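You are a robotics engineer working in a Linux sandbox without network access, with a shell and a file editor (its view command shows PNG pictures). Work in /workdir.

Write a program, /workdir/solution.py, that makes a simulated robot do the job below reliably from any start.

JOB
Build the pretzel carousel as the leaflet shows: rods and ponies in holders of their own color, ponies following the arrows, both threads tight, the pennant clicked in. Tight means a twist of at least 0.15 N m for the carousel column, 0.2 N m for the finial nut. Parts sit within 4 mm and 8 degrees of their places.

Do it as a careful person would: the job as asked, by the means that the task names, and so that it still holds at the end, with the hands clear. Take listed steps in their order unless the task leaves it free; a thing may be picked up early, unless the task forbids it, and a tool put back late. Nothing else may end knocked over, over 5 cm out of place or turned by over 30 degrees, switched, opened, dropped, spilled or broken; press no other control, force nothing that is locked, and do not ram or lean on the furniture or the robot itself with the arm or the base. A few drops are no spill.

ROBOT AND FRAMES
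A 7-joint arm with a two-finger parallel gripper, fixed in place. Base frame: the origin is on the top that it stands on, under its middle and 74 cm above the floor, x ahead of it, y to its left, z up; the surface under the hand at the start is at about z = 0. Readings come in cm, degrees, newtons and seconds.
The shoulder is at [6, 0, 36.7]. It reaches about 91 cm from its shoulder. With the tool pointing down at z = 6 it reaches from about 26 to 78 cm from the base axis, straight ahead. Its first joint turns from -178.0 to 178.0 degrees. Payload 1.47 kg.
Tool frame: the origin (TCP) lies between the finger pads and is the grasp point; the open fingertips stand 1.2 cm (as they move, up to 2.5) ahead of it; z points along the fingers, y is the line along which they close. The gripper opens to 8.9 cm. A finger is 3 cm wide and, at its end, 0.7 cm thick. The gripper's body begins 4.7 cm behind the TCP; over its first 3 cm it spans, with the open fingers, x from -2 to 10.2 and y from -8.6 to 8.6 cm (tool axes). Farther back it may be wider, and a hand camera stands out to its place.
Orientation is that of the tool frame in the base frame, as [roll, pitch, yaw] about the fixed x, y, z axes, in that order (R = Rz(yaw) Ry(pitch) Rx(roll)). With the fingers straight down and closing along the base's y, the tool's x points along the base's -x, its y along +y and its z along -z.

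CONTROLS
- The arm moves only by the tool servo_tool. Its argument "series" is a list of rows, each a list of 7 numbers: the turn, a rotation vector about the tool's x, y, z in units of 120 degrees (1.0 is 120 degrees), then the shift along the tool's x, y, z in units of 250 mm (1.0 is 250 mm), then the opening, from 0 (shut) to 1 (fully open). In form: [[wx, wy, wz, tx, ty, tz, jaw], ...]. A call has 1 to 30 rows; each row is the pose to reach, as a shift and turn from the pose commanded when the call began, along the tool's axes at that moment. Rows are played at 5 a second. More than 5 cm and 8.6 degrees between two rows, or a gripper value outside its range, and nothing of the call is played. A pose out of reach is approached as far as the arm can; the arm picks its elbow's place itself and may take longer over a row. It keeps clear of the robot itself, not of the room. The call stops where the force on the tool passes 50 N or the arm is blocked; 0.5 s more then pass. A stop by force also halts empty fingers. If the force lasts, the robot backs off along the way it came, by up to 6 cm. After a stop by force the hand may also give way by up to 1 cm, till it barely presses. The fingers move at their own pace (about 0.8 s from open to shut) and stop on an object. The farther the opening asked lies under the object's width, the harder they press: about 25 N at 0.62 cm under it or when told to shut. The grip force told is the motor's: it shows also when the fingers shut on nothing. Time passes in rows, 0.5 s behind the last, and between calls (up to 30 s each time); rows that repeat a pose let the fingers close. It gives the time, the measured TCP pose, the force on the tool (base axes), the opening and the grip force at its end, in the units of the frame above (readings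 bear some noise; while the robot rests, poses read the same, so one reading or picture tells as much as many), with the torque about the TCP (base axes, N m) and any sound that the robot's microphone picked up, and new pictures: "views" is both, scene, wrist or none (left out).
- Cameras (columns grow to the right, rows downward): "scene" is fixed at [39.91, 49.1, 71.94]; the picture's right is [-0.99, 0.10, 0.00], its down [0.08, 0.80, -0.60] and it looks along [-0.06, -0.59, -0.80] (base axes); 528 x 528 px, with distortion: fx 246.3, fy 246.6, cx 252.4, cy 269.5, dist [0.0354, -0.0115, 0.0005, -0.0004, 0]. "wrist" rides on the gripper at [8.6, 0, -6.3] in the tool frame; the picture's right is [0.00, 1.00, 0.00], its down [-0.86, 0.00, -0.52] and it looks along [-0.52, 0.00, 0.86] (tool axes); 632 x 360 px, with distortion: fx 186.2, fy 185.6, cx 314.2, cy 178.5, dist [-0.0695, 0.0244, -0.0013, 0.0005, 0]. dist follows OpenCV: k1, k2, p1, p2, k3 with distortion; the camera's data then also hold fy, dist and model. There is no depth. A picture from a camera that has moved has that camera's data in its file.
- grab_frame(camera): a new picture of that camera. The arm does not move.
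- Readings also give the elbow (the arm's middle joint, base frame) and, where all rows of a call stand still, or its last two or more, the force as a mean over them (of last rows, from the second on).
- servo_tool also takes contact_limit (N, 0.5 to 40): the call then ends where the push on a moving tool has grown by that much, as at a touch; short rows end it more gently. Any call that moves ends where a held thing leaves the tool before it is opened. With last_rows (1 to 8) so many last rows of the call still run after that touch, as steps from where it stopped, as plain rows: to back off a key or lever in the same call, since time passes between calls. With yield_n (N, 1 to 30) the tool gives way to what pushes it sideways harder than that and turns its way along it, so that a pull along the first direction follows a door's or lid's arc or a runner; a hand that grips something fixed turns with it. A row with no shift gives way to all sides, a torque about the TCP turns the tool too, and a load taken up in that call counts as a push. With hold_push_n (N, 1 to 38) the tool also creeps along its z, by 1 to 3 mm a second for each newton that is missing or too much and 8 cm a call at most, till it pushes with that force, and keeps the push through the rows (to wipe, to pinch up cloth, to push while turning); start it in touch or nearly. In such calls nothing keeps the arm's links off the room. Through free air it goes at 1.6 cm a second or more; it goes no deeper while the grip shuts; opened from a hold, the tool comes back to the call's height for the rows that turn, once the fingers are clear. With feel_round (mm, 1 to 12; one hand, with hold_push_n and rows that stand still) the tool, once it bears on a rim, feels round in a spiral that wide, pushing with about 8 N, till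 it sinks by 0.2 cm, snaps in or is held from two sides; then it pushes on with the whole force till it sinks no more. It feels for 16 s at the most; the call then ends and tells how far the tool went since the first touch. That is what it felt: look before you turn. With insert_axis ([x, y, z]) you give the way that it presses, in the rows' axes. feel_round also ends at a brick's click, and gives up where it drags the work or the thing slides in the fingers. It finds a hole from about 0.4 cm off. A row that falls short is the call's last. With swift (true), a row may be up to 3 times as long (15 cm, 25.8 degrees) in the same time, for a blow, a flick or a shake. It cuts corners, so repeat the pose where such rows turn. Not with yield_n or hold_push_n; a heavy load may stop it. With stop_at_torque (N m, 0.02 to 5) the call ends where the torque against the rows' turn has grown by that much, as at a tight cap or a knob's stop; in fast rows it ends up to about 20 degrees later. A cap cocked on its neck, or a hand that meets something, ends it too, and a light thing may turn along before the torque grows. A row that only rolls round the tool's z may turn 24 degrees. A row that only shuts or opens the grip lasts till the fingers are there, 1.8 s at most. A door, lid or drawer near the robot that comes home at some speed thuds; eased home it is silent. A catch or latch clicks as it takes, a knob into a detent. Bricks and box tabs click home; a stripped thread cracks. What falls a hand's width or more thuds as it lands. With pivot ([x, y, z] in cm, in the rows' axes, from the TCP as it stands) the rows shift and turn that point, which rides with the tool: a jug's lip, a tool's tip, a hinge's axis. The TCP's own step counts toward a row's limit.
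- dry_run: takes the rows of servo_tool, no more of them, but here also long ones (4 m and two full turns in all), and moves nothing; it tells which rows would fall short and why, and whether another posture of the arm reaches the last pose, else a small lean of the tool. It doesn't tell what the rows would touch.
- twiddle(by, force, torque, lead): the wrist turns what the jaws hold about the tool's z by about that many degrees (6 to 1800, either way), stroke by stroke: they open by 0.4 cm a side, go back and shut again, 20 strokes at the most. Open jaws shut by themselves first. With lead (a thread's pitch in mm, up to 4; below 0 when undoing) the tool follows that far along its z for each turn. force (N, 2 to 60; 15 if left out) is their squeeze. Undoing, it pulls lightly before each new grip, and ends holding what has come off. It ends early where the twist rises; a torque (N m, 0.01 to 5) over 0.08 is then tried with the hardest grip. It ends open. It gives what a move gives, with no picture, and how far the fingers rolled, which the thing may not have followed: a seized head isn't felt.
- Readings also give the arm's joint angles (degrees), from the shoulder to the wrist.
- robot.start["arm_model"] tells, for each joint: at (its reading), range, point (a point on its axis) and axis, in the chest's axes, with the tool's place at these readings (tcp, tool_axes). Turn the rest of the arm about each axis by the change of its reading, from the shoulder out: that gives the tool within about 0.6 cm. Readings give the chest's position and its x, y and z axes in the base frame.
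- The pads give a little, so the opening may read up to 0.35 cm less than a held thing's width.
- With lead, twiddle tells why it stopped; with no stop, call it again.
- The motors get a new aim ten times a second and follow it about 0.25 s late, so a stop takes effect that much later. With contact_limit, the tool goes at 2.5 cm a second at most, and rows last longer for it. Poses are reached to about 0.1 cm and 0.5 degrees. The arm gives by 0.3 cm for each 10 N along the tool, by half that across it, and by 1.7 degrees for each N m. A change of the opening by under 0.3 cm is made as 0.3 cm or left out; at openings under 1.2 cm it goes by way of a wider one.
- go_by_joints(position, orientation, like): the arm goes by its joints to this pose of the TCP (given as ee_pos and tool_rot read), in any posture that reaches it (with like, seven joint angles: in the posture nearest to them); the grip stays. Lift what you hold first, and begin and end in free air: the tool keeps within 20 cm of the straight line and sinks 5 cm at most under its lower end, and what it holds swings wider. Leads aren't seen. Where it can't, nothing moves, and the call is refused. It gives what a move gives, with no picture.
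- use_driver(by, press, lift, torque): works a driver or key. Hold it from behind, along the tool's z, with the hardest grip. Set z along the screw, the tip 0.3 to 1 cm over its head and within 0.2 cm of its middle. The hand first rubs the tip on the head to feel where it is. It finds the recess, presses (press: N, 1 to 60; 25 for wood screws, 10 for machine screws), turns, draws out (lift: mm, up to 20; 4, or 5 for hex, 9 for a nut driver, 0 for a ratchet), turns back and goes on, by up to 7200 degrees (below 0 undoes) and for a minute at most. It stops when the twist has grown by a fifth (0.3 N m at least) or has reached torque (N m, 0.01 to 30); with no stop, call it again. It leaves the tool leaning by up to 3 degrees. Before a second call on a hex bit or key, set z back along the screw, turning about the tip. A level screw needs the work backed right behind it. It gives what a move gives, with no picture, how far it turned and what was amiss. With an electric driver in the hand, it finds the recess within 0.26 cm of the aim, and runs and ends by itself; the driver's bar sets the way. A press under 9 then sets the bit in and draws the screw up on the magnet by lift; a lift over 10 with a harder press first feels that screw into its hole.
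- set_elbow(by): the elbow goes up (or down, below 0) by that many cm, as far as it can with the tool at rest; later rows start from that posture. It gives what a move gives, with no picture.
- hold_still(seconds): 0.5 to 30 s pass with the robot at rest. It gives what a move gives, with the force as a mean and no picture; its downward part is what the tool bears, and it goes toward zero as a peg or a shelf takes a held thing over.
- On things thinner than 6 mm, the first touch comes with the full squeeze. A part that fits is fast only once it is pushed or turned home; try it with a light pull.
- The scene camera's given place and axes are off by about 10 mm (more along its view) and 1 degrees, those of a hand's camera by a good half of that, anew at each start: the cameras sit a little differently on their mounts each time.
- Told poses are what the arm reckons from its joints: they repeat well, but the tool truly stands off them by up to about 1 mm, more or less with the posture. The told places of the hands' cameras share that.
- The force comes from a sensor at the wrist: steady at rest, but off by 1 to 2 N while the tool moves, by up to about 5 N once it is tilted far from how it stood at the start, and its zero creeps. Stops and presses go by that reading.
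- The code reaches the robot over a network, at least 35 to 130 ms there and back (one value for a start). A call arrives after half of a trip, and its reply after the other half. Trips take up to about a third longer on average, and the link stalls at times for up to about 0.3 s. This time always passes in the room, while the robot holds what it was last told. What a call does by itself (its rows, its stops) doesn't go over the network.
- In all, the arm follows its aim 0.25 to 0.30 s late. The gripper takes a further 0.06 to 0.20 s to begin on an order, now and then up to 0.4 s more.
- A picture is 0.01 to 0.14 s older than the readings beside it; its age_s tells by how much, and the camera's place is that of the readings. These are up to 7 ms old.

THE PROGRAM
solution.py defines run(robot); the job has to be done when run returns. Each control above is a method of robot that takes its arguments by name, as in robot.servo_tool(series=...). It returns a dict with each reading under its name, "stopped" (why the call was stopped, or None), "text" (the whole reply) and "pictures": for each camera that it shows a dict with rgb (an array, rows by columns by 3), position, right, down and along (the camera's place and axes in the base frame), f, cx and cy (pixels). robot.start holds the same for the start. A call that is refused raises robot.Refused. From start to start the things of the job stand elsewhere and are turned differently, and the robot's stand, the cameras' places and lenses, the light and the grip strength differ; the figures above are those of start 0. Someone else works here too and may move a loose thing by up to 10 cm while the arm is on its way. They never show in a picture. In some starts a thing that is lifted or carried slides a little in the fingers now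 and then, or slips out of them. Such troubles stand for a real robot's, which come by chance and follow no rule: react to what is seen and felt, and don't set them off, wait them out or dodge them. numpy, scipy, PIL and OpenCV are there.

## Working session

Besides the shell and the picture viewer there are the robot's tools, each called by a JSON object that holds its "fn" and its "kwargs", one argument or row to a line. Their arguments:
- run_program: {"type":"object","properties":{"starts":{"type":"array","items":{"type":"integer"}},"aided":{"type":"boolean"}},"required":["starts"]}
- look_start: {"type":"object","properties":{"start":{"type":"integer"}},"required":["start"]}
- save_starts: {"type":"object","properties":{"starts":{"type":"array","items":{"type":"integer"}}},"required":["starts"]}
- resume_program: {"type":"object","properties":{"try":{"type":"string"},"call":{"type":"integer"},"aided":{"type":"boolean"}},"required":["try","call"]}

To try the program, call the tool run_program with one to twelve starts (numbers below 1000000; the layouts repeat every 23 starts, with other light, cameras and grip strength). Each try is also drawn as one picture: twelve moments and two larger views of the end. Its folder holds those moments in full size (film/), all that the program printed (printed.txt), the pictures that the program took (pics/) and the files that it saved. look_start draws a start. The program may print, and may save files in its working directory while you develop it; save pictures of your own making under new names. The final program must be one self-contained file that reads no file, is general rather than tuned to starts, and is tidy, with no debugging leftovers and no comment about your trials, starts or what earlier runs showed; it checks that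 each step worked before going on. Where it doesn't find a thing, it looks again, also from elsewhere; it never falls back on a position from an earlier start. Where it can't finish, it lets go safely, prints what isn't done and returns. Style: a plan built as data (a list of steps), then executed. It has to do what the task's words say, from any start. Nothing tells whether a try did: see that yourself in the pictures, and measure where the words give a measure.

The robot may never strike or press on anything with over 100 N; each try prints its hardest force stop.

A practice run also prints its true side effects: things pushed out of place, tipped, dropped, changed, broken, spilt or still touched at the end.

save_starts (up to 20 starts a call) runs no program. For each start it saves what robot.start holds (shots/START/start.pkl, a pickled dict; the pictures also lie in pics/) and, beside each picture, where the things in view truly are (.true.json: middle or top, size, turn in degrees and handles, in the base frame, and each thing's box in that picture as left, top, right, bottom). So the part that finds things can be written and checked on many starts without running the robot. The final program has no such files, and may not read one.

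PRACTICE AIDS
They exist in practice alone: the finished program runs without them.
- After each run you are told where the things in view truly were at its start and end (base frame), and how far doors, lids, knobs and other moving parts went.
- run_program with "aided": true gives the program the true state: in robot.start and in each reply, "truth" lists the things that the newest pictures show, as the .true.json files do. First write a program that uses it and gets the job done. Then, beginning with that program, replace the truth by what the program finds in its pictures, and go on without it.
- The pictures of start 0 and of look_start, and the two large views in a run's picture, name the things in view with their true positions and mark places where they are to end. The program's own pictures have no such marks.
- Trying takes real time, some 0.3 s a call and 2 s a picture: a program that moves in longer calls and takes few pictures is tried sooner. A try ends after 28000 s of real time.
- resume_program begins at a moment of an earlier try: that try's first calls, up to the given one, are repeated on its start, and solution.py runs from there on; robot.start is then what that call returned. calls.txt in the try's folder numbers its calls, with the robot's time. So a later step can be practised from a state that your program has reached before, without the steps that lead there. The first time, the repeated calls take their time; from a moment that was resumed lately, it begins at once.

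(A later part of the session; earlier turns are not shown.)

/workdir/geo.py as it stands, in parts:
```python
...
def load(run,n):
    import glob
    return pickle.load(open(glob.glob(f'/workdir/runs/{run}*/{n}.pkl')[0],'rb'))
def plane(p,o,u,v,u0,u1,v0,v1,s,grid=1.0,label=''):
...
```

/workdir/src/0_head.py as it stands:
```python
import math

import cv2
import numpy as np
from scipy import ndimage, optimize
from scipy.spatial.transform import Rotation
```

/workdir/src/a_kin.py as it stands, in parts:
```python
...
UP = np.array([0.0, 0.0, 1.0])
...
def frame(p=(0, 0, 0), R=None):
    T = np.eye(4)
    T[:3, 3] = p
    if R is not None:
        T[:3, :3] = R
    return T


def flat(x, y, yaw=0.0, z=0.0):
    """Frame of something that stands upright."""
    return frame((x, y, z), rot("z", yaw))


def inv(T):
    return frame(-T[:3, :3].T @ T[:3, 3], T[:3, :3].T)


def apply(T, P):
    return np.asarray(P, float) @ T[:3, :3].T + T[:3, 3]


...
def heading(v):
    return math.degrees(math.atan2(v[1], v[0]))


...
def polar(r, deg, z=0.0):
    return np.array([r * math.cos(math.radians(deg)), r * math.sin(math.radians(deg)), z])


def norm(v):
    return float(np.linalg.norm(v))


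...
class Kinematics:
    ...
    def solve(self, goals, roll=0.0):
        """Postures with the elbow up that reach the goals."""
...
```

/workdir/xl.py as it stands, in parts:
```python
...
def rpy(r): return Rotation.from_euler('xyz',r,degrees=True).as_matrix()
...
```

View /workdir/v/a.png

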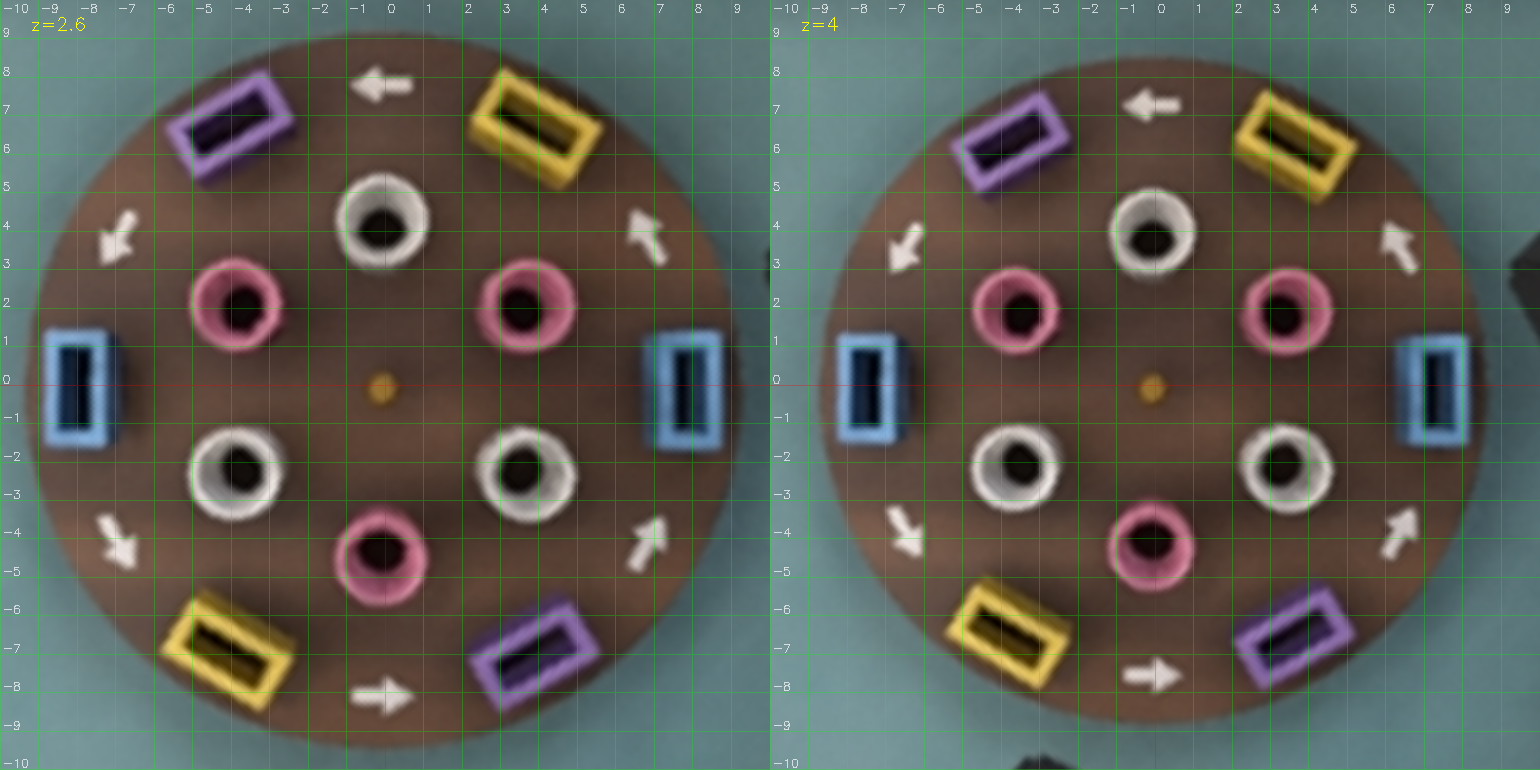

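```bash
cd /workdir; cat > src/b_solids.py <<'E'
# ---------------------------------------------------------------- solids

class Blocks:
    """Boxes and cylinders, for distances and lines of sight. A size is (half x, half y, half z, radius)."""

    def __init__(self, poses=(), sizes=()):
        self.poses = np.array(poses, float).reshape(-1, 4, 4)
        self.sizes = np.array(sizes, float).reshape(-1, 4)

    def __add__(self, other):
        return Blocks(np.r_[self.poses, other.poses], np.r_[self.sizes, other.sizes])

    def moved(self, T):
        return Blocks(T @ self.poses, self.sizes)

    def local(self, P):
        return (P[None] - self.poses[:, None, :3, 3]) @ self.poses[:, :3, :3]

    def distances(self, P):
        """Signed distance from each block to each point."""
        q = np.abs(self.local(P)) - self.sizes[:, None, :3]
        side = (np.hypot(np.maximum(q[..., 0], 0), np.maximum(q[..., 1], 0))
                + np.minimum(np.maximum(q[..., 0], q[..., 1]), 0) - self.sizes[:, 3:])
        return np.hypot(np.maximum(side, 0), np.maximum(q[..., 2], 0)) + np.minimum(np.maximum(side, q[..., 2]), 0)

    def gap(self, balls, far=6.0):
        """Least distance to any of the balls (x, y, z, radius), told up to 'far'."""
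        if not len(self.poses) or not len(balls):
            return far
        middle = balls[:, :3].mean(axis=0)
        spread = (np.linalg.norm(balls[:, :3] - middle, axis=1) + balls[:, 3]).max()
        near = self.distances(middle[None])[:, 0] < spread + far
        if not near.any():
            return far
        return min(far, float((Blocks(self.poses[near], self.sizes[near]).distances(balls[:, :3]) - balls[:, 3]).min()))

    def hides(self, eye, P, grow=0.0):
        """Which points lie behind a block, seen from the eye."""
        if not len(self.poses):
            return np.zeros(len(P), bool)
        o = self.local(eye[None])
        d = self.local(P) - o
        d = np.where(np.abs(d) < 1e-9, 1e-9, d)
        radius = self.sizes[:, 3:]
        half = np.maximum(self.sizes[:, None, :3] + np.c_[radius, radius, 0 * radius][:, None] + grow, 0.01)
        t0, t1 = (-half - o) / d, (half - o) / d
        enter, leave = np.minimum(t0, t1).max(axis=2), np.maximum(t0, t1).min(axis=2)
        a = (d[..., :2] ** 2).sum(axis=2)
        b = (d[..., :2] * o[..., :2]).sum(axis=2)
        root = b * b - a * ((o[..., :2] ** 2).sum(axis=2) - (radius + grow) ** 2)
        reach = np.sqrt(np.maximum(root, 0))
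        enter = np.where(radius > 0, np.maximum(enter, (-b - reach) / a), enter)
        leave = np.where(radius > 0, np.minimum(leave, (-b + reach) / a), leave)
        return ((enter < leave) & (enter < 1) & (leave > 0)).any(axis=0)


def box(x0, x1, y0, y1, z0, z1, T=np.eye(4)):
    return Blocks([T @ frame(((x0 + x1) / 2, (y0 + y1) / 2, (z0 + z1) / 2))],
                  [(abs(x1 - x0) / 2, abs(y1 - y0) / 2, abs(z1 - z0) / 2, 0)])


def cylinder(r, z0, z1, T=np.eye(4)):
    return Blocks([T @ frame((0, 0, (z0 + z1) / 2))], [(0, 0, abs(z1 - z0) / 2, r)])


def rectangle(hx, hy):
    return [(-hx, -hy), (hx, -hy), (hx, hy), (-hx, hy)]


def spaced(a, b, pitch, trim=0.0):
    """Evenly spread points between a and b, away from both ends."""
    a, b = np.asarray(a, float), np.asarray(b, float)
    length = norm(b - a)
    n = max(1, round((length - 2 * trim) / pitch))
    return a + np.outer((trim + (np.arange(n) + 0.5) / n * max(length - 2 * trim, 0)) / max(length, 2 * trim), b - a)


class Lathe:
    """A turned shape. Its profile (r, z) runs with the material on its left, so from the bottom up on the outside."""

    def __init__(self, colour, profile, T=np.eye(4), pitch=0.3):
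        self.colour, self.T, self.pitch = colour, T, pitch
        self.profile = np.array(profile, float)
        d = np.diff(self.profile, axis=0)
        self.normals = np.c_[d[:, 1], -d[:, 0]] / np.linalg.norm(d, axis=1, keepdims=True)

    def outline(self, eye):
        """Rows of (point, tangent, outward direction) where the shape's outline is seen from the eye."""
        rows = [np.zeros((0, 9))]
        for (r, z), n0, n1 in zip(self.profile[1:-1], self.normals[:-1], self.normals[1:]):
            if n0[0] * n1[1] - n0[1] * n1[0] < 0.05:
                continue
            a = np.linspace(0, 2 * np.pi, max(12, round(2 * np.pi * r / self.pitch)), endpoint=False)
            out = np.c_[np.cos(a), np.sin(a), 0 * a]
            P = r * out + z * UP
            N0, N1 = n0[0] * out + n0[1] * UP, n1[0] * out + n1[1] * UP
            seen = ((eye - P) * N0).sum(axis=1) * ((eye - P) * N1).sum(axis=1) < 0
            rows.append(np.c_[P, np.cross(UP, out), N0 + N1][seen])
        for a, b, n in zip(self.profile[:-1], self.profile[1:], self.normals):
            cosine = (n @ a - n[1] * eye[2]) / max(n[0] * math.hypot(eye[0], eye[1]), 1e-9)
            if n[0] > 0.1 and abs(cosine) < 1 and norm(b - a) > 0.3:
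                for sign in (-1, 1):
                    out = polar(1, heading(eye) + sign * math.degrees(math.acos(cosine)))
                    A, B = a[0] * out + a[1] * UP, b[0] * out + b[1] * UP
                    P = spaced(A, B, self.pitch, 0.08)
                    rows.append(np.c_[P, np.tile(np.r_[B - A, n[0] * out + n[1] * UP], (len(P), 1))])
        return np.concatenate(rows)


class Prism:
    """A polygon (counter-clockwise; clockwise for a hole) drawn out from z0 to z1. With z0 == z1 it is paint."""

    def __init__(self, colour, polygon, z0, z1, T=np.eye(4), pitch=0.3, faces=(1,)):
        self.colour, self.T = colour, T
        corners = np.c_[np.array(polygon, float), np.zeros(len(polygon))]
        self.paint = z0 == z1
        rows = []
        for a, b in zip(corners, np.roll(corners, -1, axis=0)):
            side = np.cross(b - a, UP) / norm(b - a)
            for face in faces if norm(b - a) > 0.25 else ():
                P = spaced(a, b, pitch, 0.1) + (z1 if face > 0 else z0) * UP
                rows.append(np.c_[P, np.tile(np.r_[b - a, side, face * UP], (len(P), 1))])
        self.rows = np.concatenate(rows)

    def outline(self, eye):
        P, along, side, cap = np.split(self.rows, 4, axis=1)
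        sees_side, sees_cap = ((eye - P) * side).sum(axis=1) > 0, ((eye - P) * cap).sum(axis=1) > 0
        if self.paint:
            return np.c_[P, along, side][sees_cap]
        return np.c_[P, along, side + cap][sees_side != sees_cap]


E
cat > src/c_view.py <<'E'
# ---------------------------------------------------------------- pictures

class View:
    """One picture with its camera. 'hand' holds the blocks of the gripper that stand in the picture."""

    def __init__(self, picture, hand=Blocks(), mount=np.eye(4)):
        self.rgb = np.asarray(picture["rgb"], np.float32)
        u, _, vt = np.linalg.svd(np.array([picture["right"], picture["down"], picture["along"]], float).T)
        self.told = frame(picture["position"], u @ vt)
        self.T = self.told @ mount
        self.focal = np.array([picture["f"], picture.get("fy", picture["f"])], float)
        self.centre = np.array([picture["cx"], picture["cy"]], float)
        self.dist = np.array(picture.get("dist", np.zeros(5)), float)
        self.hand = hand
        self.smooth = cv2.GaussianBlur(self.rgb, (0, 0), 0.6)

    @property
    def eye(self):
        return self.T[:3, 3]

    def project(self, P, T=None):
        """Pixels of the points; far outside the picture for what lies behind or beside the camera."""
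        q = apply(inv(self.T if T is None else T), P)
        depth = np.maximum(q[..., 2], 1e-3)
        x, y = np.clip(q[..., 0] / depth, -2.4, 2.4), np.clip(q[..., 1] / depth, -1.6, 1.6)
        k1, k2, p1, p2, k3 = self.dist[:5]
        r2 = x * x + y * y
        gain = 1 + r2 * (k1 + r2 * (k2 + r2 * k3))
        uv = np.stack([x * gain + 2 * p1 * x * y + p2 * (r2 + 2 * x * x),
                       y * gain + p1 * (r2 + 2 * y * y) + 2 * p2 * x * y], axis=-1) * self.focal + self.centre
        return np.where(((q[..., 2] > 1e-3) & (np.abs(x) < 2.4) & (np.abs(y) < 1.6))[..., None], uv, -1e3)

    def inside(self, uv, border=3):
        rows, columns = self.rgb.shape[:2]
        return ((uv >= border) & (uv < np.array([columns, rows]) - 1 - border)).all(axis=-1)

    def rays(self, uv):
        camera = np.array([[self.focal[0], 0, self.centre[0]], [0, self.focal[1], self.centre[1]], [0, 0, 1]])
        n = cv2.undistortPointsIter(np.asarray(uv, float).reshape(-1, 1, 2), camera, self.dist, None, None,
                                    (cv2.TERM_CRITERIA_COUNT, 20, 0)).reshape(-1, 2)
        return np.c_[n, np.ones(len(n))] @ self.T[:3, :3].T


def sample(image, uv):
    """Values of an image at the pixels uv (any shape), interpolated."""
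    flat_uv = uv.reshape(-1, 2).astype(np.float32)
    n = len(flat_uv)
    padded = np.zeros((n // 1000 + 1, 1000, 2), np.float32)
    padded.reshape(-1, 2)[:n] = flat_uv
    out = cv2.remap(image, padded, None, cv2.INTER_LINEAR, borderMode=cv2.BORDER_REPLICATE)
    return out.reshape((-1,) + image.shape[2:])[:n].reshape(uv.shape[:-1] + image.shape[2:])


E
cat src/0_head.py src/a_kin.py src/b_solids.py src/c_view.py > lib.py
cat > meas.py <<'E'
from xl import *
import geo
np.set_printoptions(precision=3,suppress=True,linewidth=170)
def outline(solids,T,view):
    out=[]
    for s in solids:
        W=T@s.T; r=s.outline(apply(inv(W),view.eye))
        out.append(np.c_[apply(W,r[:,:3]),r[:,3:6]@W[:3,:3].T,r[:,6:9]@W[:3,:3].T])
    return np.concatenate(out)
def normals(view,r):
    uv=view.project(r[:,:3]); t=view.project(r[:,:3]+0.01*r[:,3:6]/np.linalg.norm(r[:,3:6],axis=1,keepdims=True))-uv
    t/=np.linalg.norm(t,axis=1,keepdims=True)+1e-12
    n=np.c_[-t[:,1],t[:,0]]; n*=np.sign(((view.project(r[:,:3]+0.01*r[:,6:9])-uv)*n).sum(1))[:,None]
    return uv,n
def find(view,uv,n,R):
    ts=np.arange(-R-1,R+1.01,0.25)
    pr=sample(view.smooth,uv[:,None]+n[:,None]*ts[None,:,None])
    g=np.linalg.norm(pr[:,8:]-pr[:,:-8],axis=2); t=ts[4:-4]
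    k=np.argmax(g*np.exp(-0.5*(t/R)**2),axis=1); 
    i=np.arange(len(k))
    for _ in range(4):
        k=np.clip(k,1,len(t)-2); k=k+(g[i,k+1]>g[i,k]).astype(int)-(g[i,k-1]>g[i,k]).astype(int)
    ok=(k>1)&(k<len(t)-2); k=np.clip(k,2,len(t)-3)
    a,b,c=g[i,k-2],g[i,k],g[i,k+2]
    d=t[k]+0.5*np.clip(0.5*(a-c)/np.minimum(a-2*b+c,-1e-6),-1,1)
    return d,ok&(b>18)
FING=box(-1.9,1.9,4.2,9,-8,1.5)+box(-1.9,1.9,-9,-4.2,-8,1.5)+box(-3,3,-6,6,-15,-4.5)
def mkview(run,n,mount=np.eye(4)):
    p=geo.load(run,n); T=frame(p['ee_pos'],rpy(p['tool_rot'])); v=View(p,FING.moved(T),mount); v.tool=T; v.pic=p; return v
def mountT(x): return frame(x[:3],Rotation.from_rotvec(x[3:6],degrees=True).as_matrix())
def fit(views,model,x0,sig,rounds=(5,3,2,1.5,1.5),cam=None,verbose=True,draw=None):
    # model(x)->(solids,T,blocks); cam(x)->mount
    x=np.array(x0,float); x0=x.copy(); sig=np.array(sig,float)
    def setcam(x):
        if cam:
            for v in views: v.T=v.told@cam(x)
    for R in rounds:
        setcam(x); S,T,B=model(x); A=[];b=[];per=[];dr=[]
        for v in views:
            r=outline(S,T,v); uv,n=normals(v,r)
            P=r[:,:3]+0.1*r[:,6:9]/np.linalg.norm(r[:,6:9],axis=1,keepdims=True)
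            ok=v.inside(uv)&~v.hand.hides(v.eye,r[:,:3],0.1)&~B.moved(T).hides(v.eye,r[:,:3],-0.04)&(r[:,2]>-0.1)
            d,g=find(v,uv,n,R); g&=ok
            J=np.zeros((len(r),len(x)))
            for j in range(len(x)):
                y=x.copy(); y[j]+=1e-5
                if cam: v.T=v.told@cam(y)
                S2,T2,_=model(y); r2=outline(S2,T2,v)
                if len(r2)==len(r): J[:,j]=((v.project(r2[:,:3])-uv)*n).sum(1)/1e-5
                if cam: v.T=v.told@cam(x)
            A.append(J[g]); b.append(d[g]); per.append((g.sum(),ok.sum(),np.median(np.abs(d[g])) if g.any() else 0)); dr.append((uv[ok],uv[g]+n[g]*d[g,None]))
        A=np.concatenate(A); b=np.concatenate(b); dx=np.zeros(len(x))
        for it in range(12):
            res=b-A@dx; s=max(0.3,R/2*0.7**it); w=1/(1+(res/s)**2)**2
            H=(A.T*w)@A/0.5**2+np.diag(1/sig**2)
            dx=np.linalg.solve(H,(A.T*w)@b/0.5**2-(x-x0)/sig**2)
        x+=dx
    setcam(x)
    if verbose: print(' '.join('%d/%d:%.2f'%p for p in per)); print('x',x); print('sd',np.sqrt(np.diag(np.linalg.inv(H))))
    if draw:
        ims=[]
        for v,(a,c) in zip(views,dr):
            if not len(a): continue
            m=(a.min(0)+a.max(0))/2; h=np.ptp(a,axis=0).max()/2+8; k=draw/2/h
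            M=np.array([[k,0,draw/2-k*m[0]],[0,k,draw/2-k*m[1]]])
            im=cv2.warpAffine(v.rgb.astype(np.uint8)[:,:,::-1],M,(draw,draw),flags=cv2.INTER_CUBIC)
            for q in a: cv2.circle(im,tuple(np.round((M@[*q,1])*16).astype(int)),20,(0,0,255),-1,cv2.LINE_AA,4)
            ims.append(im)
        c=max(1,1600//draw)
        while len(ims)>c and len(ims)%c: ims.append(ims[0]*0)
        cv2.imwrite('v/a.png',np.vstack([np.hstack(ims[i:i+c]) for i in range(0,len(ims),c)]))
    return x
def base_model(d):
    top,R,zs,rs,sx,sy,ix,iy,zc,rc,ro,ri,ra,al,aw,hw,hl,a0=d
    S=[Lathe('brown',[(R,0),(R,top),(0,top)],pitch=0.8)]; B=cylinder(R,0,top)+cylinder(0.4,top,top+1.3)
    for k in range(6):
        T=flat(0,0,60*k)@flat(rs,0,90)
        S+=[Prism('c',rectangle(sx,sy),top,zs,T),Prism('c',rectangle(ix,iy)[::-1],top,zs,T)]; B+=box(-sx,sx,-sy,sy,top,zs,T)
        T=flat(0,0,60*k+30)@flat(rc,0)
        S+=[Lathe('c',[(ro,top),(ro,zc),(ri,zc),(ri-0.25,top)],T)]; B+=cylinder(ro,top,zc,T)
        T=flat(0,0,60*k+30)@flat(ra,0,90)
        S+=[Prism('w',[(a0,-aw),(hl,-aw),(hl,-hw),(al,0),(hl,hw),(hl,aw),(a0,aw)],top,top,T,0.25)]
    return S,B
D0=[2.6,9.2,3.7,7.6,1.42,0.75,1.05,0.4,4.2,4.0,1.1,0.88,7.9,0.8,0.17,0.42,0.05,-0.8]
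if __name__=='__main__':
    V=[mkview('007',f'c{k}') for k in range(9)]
    def model(x):
        S,B=base_model(x[10:] if len(x)>10 else D0); return S,flat(x[6],x[7],x[8],x[9]),B
    x=fit(V,model,[0]*6+[47.1,1.3,-136,0],[.5]*3+[.6]*3+[1,1,2,.05],(8,6,4,3),lambda x:mountT(x))
    x=fit(V,model,list(x)+D0,[.5]*3+[.6]*3+[1,1,2,.001]+[.3]*18,(3,2,1.5,1.5),lambda x:mountT(x),draw=530)
    pickle.dump(x,open('cal007.pkl','wb'))
E
time python3 meas.py
```

```text
415/430:0.35 430/440:0.53 444/453:0.52 429/446:0.57 389/425:0.62 430/433:0.33 414/443:0.46 416/438:0.48 407/438:0.56
x [   0.281   -0.008    0.138   -0.035   -0.212   -0.234   47.077    1.244 -135.969    0.025]
sd [0.016 0.016 0.012 0.039 0.049 0.089 0.003 0.003 0.098 0.011]
433/433:0.10 427/439:0.17 435/451:0.23 418/444:0.19 360/423:0.23 432/433:0.14 419/446:0.15 402/435:0.22 384/434:0.17
x [   0.269    0.172    0.192    0.498   -0.179   -0.306   47.079    1.243 -135.956    0.025    2.555    9.238    3.757    7.474    1.413    0.754    1.055    0.397
    4.208    4.038    1.079    0.801    7.881    0.893    0.187    0.526    0.049   -0.736]
sd [0.011 0.014 0.035 0.033 0.034 0.066 0.002 0.002 0.073 0.001 0.01  0.018 0.01  0.015 0.005 0.004 0.008 0.005 0.01  0.008 0.003 0.006 0.015 0.02  0.005 0.012 0.008 0.01 ]
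real	0m14.520s
user	0m14.055s
sys	0m0.261s
```

View /workdir/v/a.png

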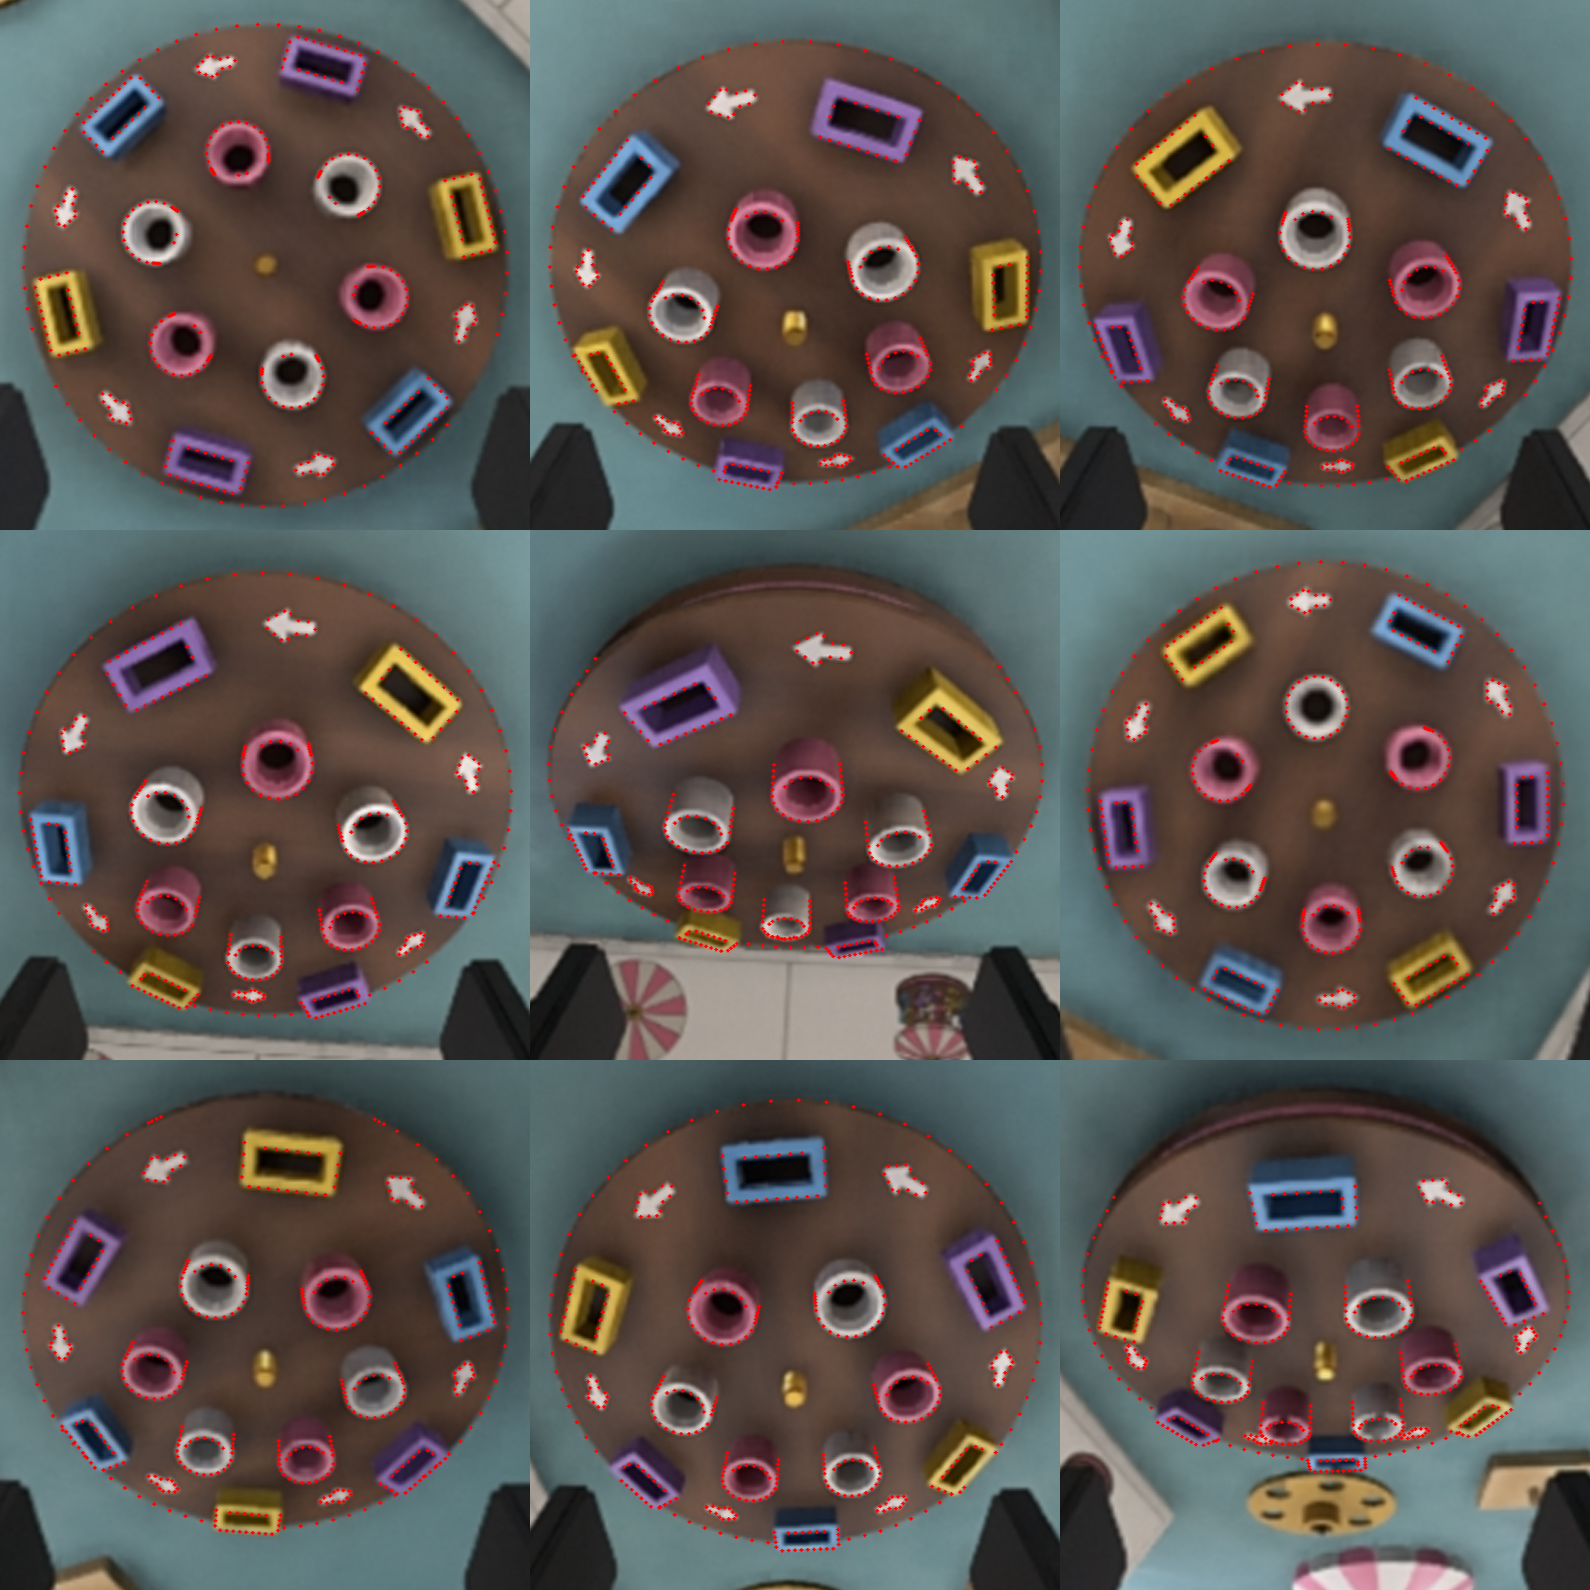

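```bash
cd /workdir; cat > m2.py <<'E'
from meas import *
V=[mkview('007',f'c{k}') for k in range(9)]
x=pickle.load(open('cal007.pkl','rb'))
def model(x):
    S,B=base_model(x[10:]); return S,flat(x[6],x[7],x[8],x[9]),B
x[9]=0; x[10]=2.6; x[11]=9.2; x[18]=4.2
s=np.array([.5]*3+[.6]*3+[1,1,2,.1]+[.3]*18); s[[10,11]]=0.001
x=fit(V,model,x,s,(2,1.5,1.5),lambda x:mountT(x))
pickle.dump(x,open('cal007.pkl','wb'))
M=mountT(x)
def vp(n):
    v=mkview('007',n,M); p=dict(v.pic); p['position']=v.eye; p['right'],p['down'],p['along']=v.T[:3,:3].T; return p
def side(n,c,r,z0,z1,s):
    p=vp(n); d=np.array(c+[0])-p['position']; d[2]=0; d/=norm(d)
    return geo.plane(p,c+[0],np.cross(d,UP),UP,-r,r,z0,z1,s,1 if r>2.5 else 0.5,n)
u=polar(1,32); ax=polar(math.cos(math.radians(3)),32,-math.sin(math.radians(3)))
a=geo.plane(vp('col0'),[41.9,27,1.1],ax,np.cross(UP,u),-10,10,-2.5,2.5,0.0125,0.5,'col')
b=np.hstack([side('nut0',[55.6,32.4],2.5,-1.5,4.75,0.0125),side('gui1',[63.4,14.5],4,-3,3.25,0.0125),side('rod3',[25.7,0.3],2.8,0,6.25,0.0125)[:,:560] if 0 else np.zeros((500,560,3),np.uint8)])
cv2.imwrite('v/a.png',np.vstack([a,b[:,:1600]]))
E
python3 m2.py
```

```text
433/433:0.11 419/432:0.17 433/448:0.22 414/440:0.19 360/418:0.25 426/428:0.14 413/442:0.15 398/432:0.22 378/430:0.18
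x [   0.266    0.169    0.287    0.488   -0.173   -0.304   47.079    1.242 -135.96    -0.02     2.6      9.2      3.797    7.434    1.406    0.753    1.047    0.393
    4.247    4.018    1.074    0.797    7.841    0.884    0.186    0.527    0.047   -0.731]
sd [0.011 0.013 0.012 0.033 0.034 0.066 0.002 0.002 0.073 0.01  0.001 0.001 0.009 0.005 0.005 0.003 0.007 0.005 0.009 0.004 0.003 0.006 0.005 0.019 0.005 0.012 0.008 0.01 ]
```

View /workdir/v/a.png

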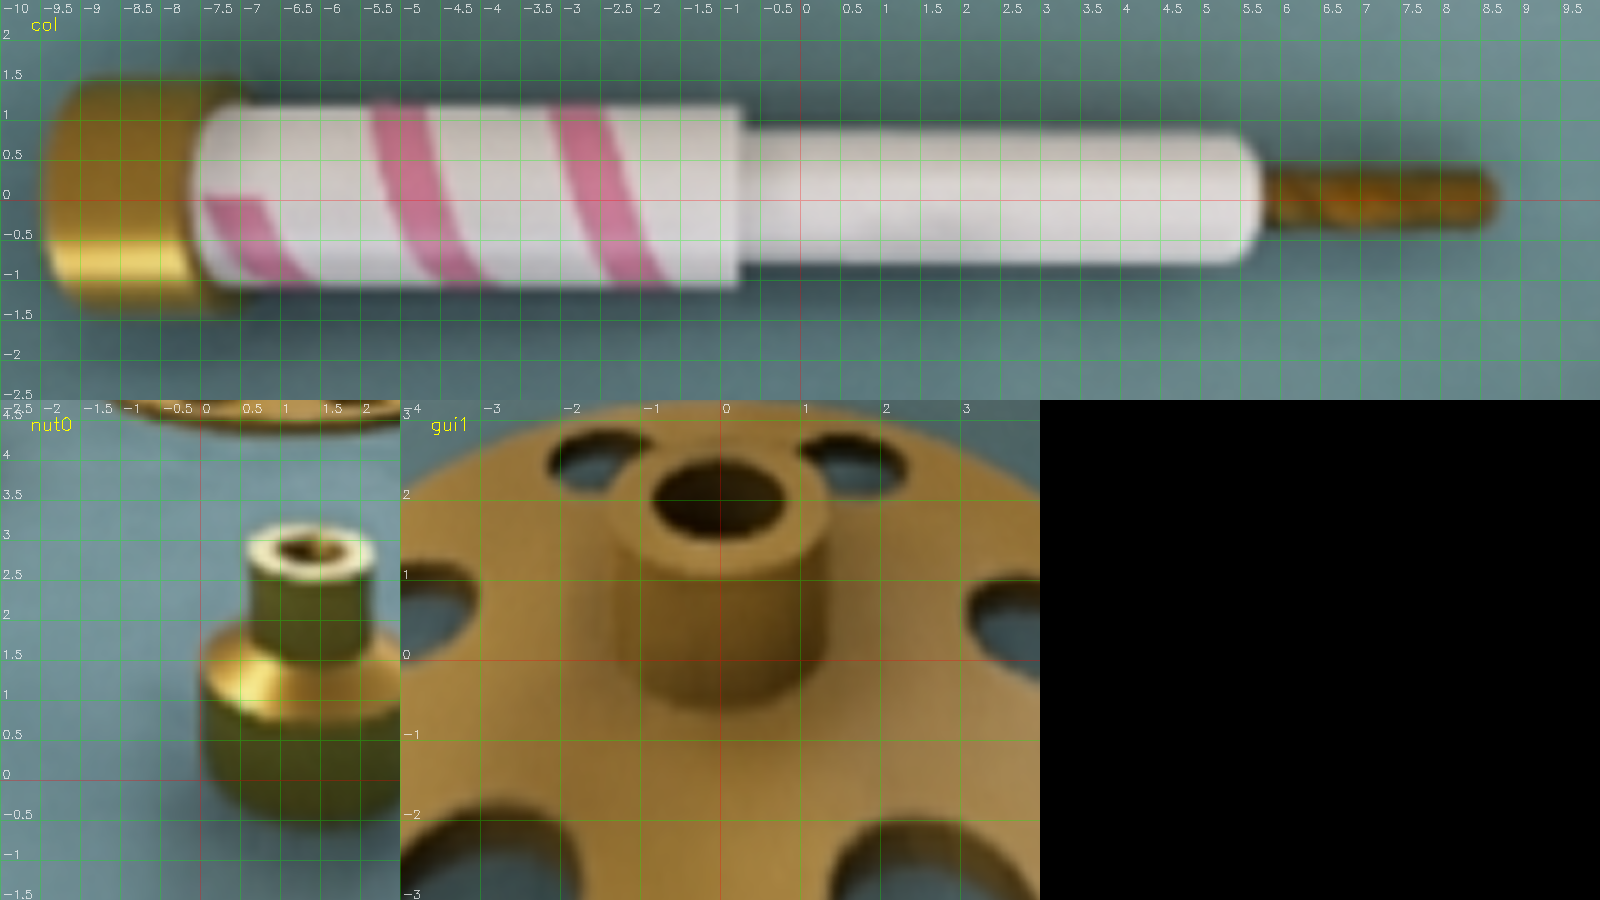

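```bash
cd /workdir; cat > m3.py <<'E'
from meas import *
M=mountT(pickle.load(open('cal007.pkl','rb')))
mv=lambda *ns:[mkview('007',n,M) for n in ns]
out=[]
def keep(): out.append(cv2.imread('v/a.png'))
def lathe_blocks(prof):
    B=Blocks()
    for (r0,z0),(r1,z1) in zip(prof[:-1],prof[1:]):
        if z1>z0: B+=cylinder(min(r0,r1),z0,z1)
    return B
def col(x):
    X,Y,yaw,tilt,z0,r0,h0,r1,h1,r2,h2,r3,h3=x
    prof=[(0,0),(r0,0),(r0,h0),(r1,h0),(r1,h1),(r2,h1),(r2,h2),(r3,h2),(r3,h3),(0,h3)]
    return [Lathe('w',prof)],flat(X,Y,yaw,z0)@frame(R=rot('y',tilt))@frame((0,0,-8.55)),lathe_blocks(prof)
print('column'); fit(mv('col0','col1','c7'),col,[41.9,27,32,93,1.1,1.5,1.6,1.15,7.8,.82,14,.37,17.1],[.3,.3,1,1,.1]+[.2]*8,(3,2,1.5),draw=400); keep()
def nut(x):
    X,Y,r0,h0,r1,h1,h2,ri=x
    prof=[(0,0),(r0,0),(r0,h0),(r1,h1),(r1,h2),(ri,h2),(ri-.15,h2-1)]
    return [Lathe('w',prof,pitch=0.15)],flat(X,Y),lathe_blocks(prof)
c=geo.onz(geo.load('007','nut1'),[(330,178)],1.4); print(c)
print('nut'); fit(mv('nut0','nut1','col0','col1'),nut,[54.4,31.6,1.3,1.3,.75,1.75,2.8,.42],[1,1]+[.2]*6,(9,6,3,2,1.5),draw=400); keep()
def gui(x):
    X,Y,yaw,R,t,rh,hh,rb,rc,ro=x
    S=[Lathe('g',[(0,0),(R,0),(R,t),(rh,t),(rh,hh),(rb,hh),(rb,0)])]+[Lathe('g',[(ro+.5,t),(ro,t),(ro,0),(ro+.5,0)],flat(0,0,30+60*k)@flat(rc,0)) for k in range(6)]
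    return S,flat(X,Y,yaw),cylinder(rh,0,hh)
print('guide'); fit(mv('gui0','gui1','c8'),gui,[63.4,14.5,-121,5.5,.3,1.35,2,.87,4,.85],[1,1,5]+[.2]*7,(5,3,2,1.5),draw=400); keep()
w=max(o.shape[1] for o in out)
cv2.imwrite('v/a.png',np.vstack([np.pad(o,((0,0),(0,w-o.shape[1]),(0,0))) for o in out]))
E
python3 m3.py
```

```text
column
152/156:0.13 146/158:0.14 53/54:0.31
x [41.834 27.009 31.768 93.193  1.136  1.452  1.601  1.114  7.83   0.8   14.024  0.393 17.056]
sd [0.014 0.009 0.048 0.092 0.009 0.01  0.029 0.006 0.02  0.006 0.024 0.01  0.032]
[[56.332 33.263  1.4  ]]
nut
74/92:0.49 72/93:0.16 30/42:0.31 43/48:0.66
x [54.612 31.374  1.374  1.377  0.711  1.778  2.437  0.287]
sd [0.007 0.009 0.007 0.02  0.017 0.181 0.027 0.031]
guide
219/274:0.11 188/260:0.59 189/250:0.44
x [  63.481   14.377 -121.049    5.624    0.3      1.386    1.995    0.892    4.092    0.953]
sd [0.005 0.005 0.11  0.004 0.2   0.012 0.023 0.022 0.007 0.006]
```

View /workdir/v/a.png

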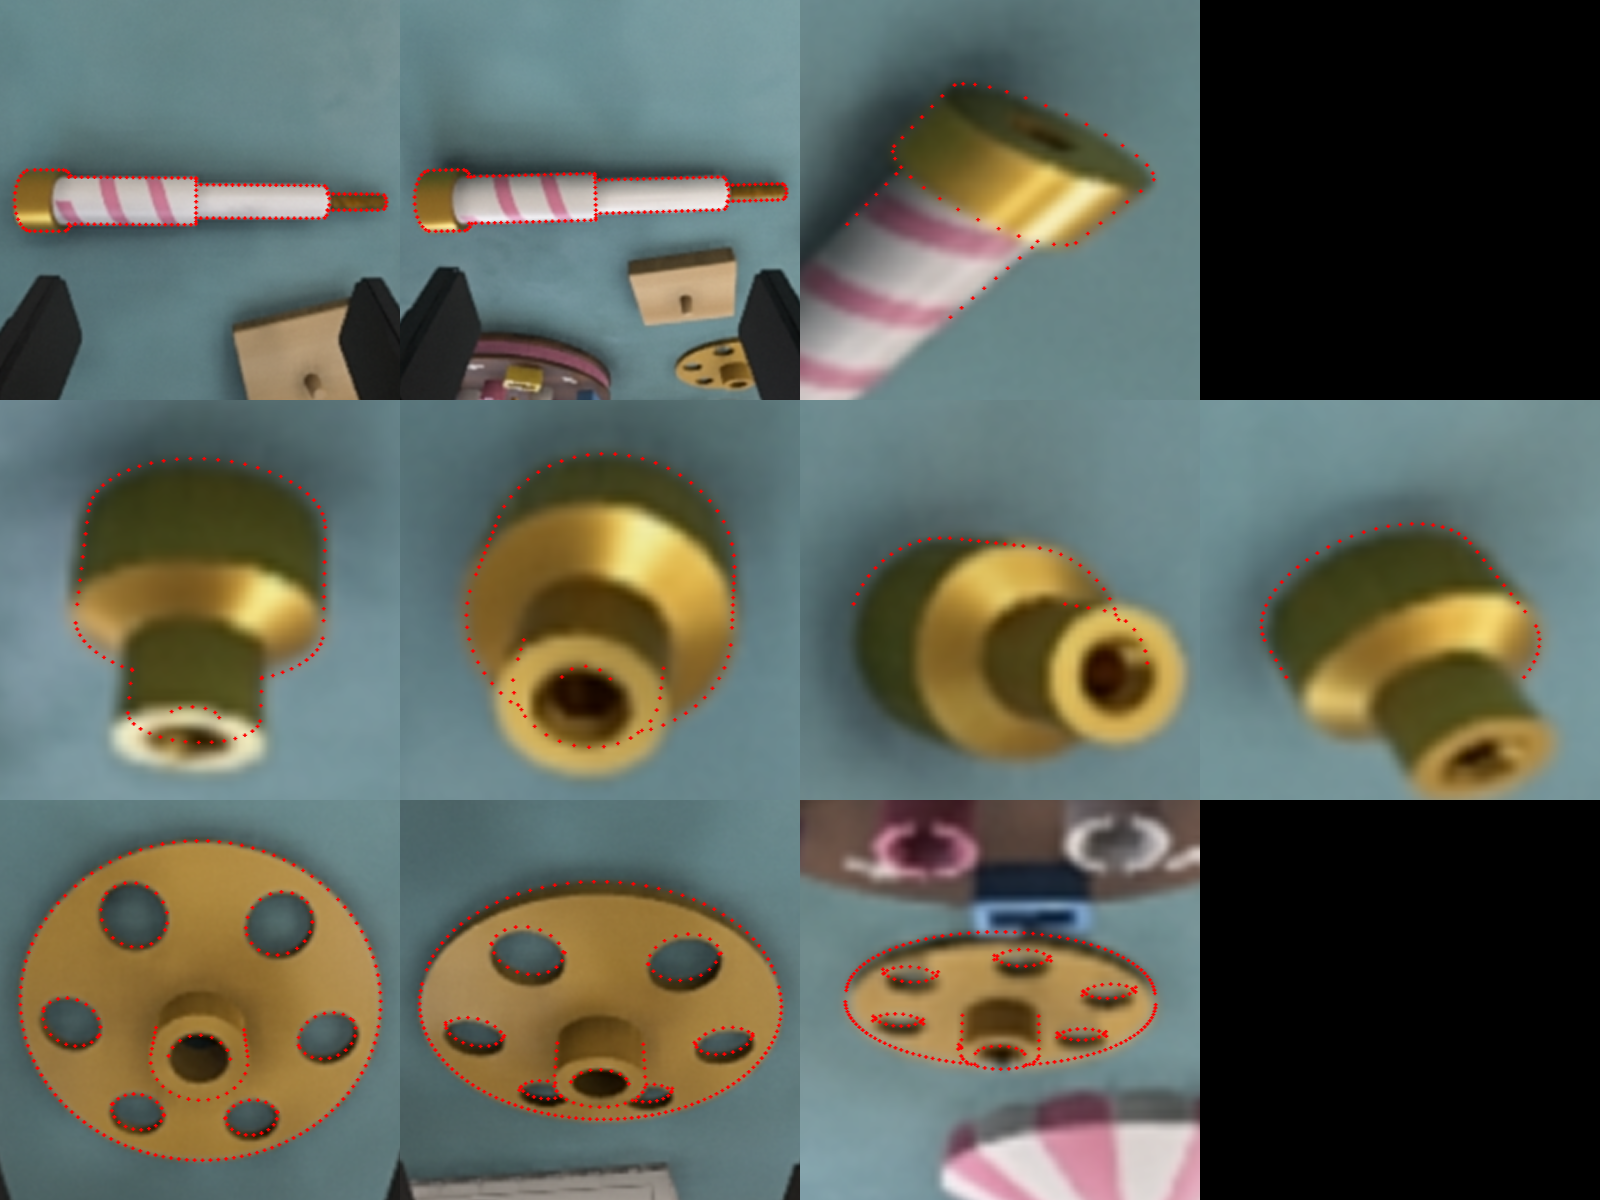

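```bash
cd /workdir; sed -i 's/\[54.4,31.6,1.3,1.3,.75,1.75,2.8,.42\],\[1,1\]+\[.2\]\*6,(9,6,3,2,1.5)/[54.6,31.37,1.37,1.35,.77,1.75,2.9,.45],[.1,.1]+[.2]*6,(3,2,1.5,1.5)/; s/\[63.4,14.5,-121,5.5,.3,1.35,2,.87,4,.85\]/[63.4,14.5,-121,5.5,.42,1.35,2,.87,4,.9]/' m3.py; python3 m3.py | tail -9
cat > m4.py <<'E'
from meas import *
M=mountT(pickle.load(open('cal007.pkl','rb')))
def vp(n):
    v=mkview('007',n,M); p=dict(v.pic); p['position']=v.eye; p['right'],p['down'],p['along']=v.T[:3,:3].T; return p
def side(n,c,r,z0,z1,s):
    p=vp(n); d=np.array(c+[0])-p['position']; d[2]=0; d/=norm(d)
    return geo.plane(p,c+[0],np.cross(d,UP),UP,-r,r,z0,z1,s,1,n)
u=polar(1,-113); n=polar(1,-23)
a=geo.plane(vp('pony1'),np.array([23.9,-28.5,0])+0.4*n,u,UP,-3.5,3.5,0,8,0.0125,0.5,'pony')
rk=polar(1,-50)
b=geo.plane(vp('rod3'),[25.7,0.3,0],rk,UP,-6,2,0,16,0.025,1,'rod')
c=geo.plane(vp('rod2'),[25.7,0.3,0],rk,UP,5,23,0,16,0.025,1,'rod')
top=np.hstack([a,b,c])
d=geo.plane(vp('pony0'),[20.1,-22.15,1.0],u,n,-10,10,-10,10,0.04,1,'tray')
e=geo.plane(vp('rod1'),[25.7,0.3,1.2],rk,polar(1,40),-8,24,-10,10,0.04,1,'rack')
bot=np.hstack([d,e]); 
cv2.imwrite('v/a.png',np.vstack([top,np.pad(bot,((0,0),(0,top.shape[1]-bot.shape[1]),(0,0)))]))
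E
python3 m4.py
```

```text
[[56.332 33.263  1.4  ]]
nut
99/101:0.46 95/101:0.15 37/46:0.25 42/49:0.61
x [54.599 31.375  1.381  1.367  0.8    1.75   2.766  0.467]
sd [0.006 0.008 0.007 0.02  0.008 0.2   0.013 0.014]
guide
237/274:0.13 231/260:0.14 191/256:0.45
x [  63.434   14.463 -121.08     5.537    0.495    1.389    2.019    0.837    4.027    0.947]
sd [0.005 0.006 0.086 0.006 0.01  0.012 0.021 0.016 0.006 0.005]
```

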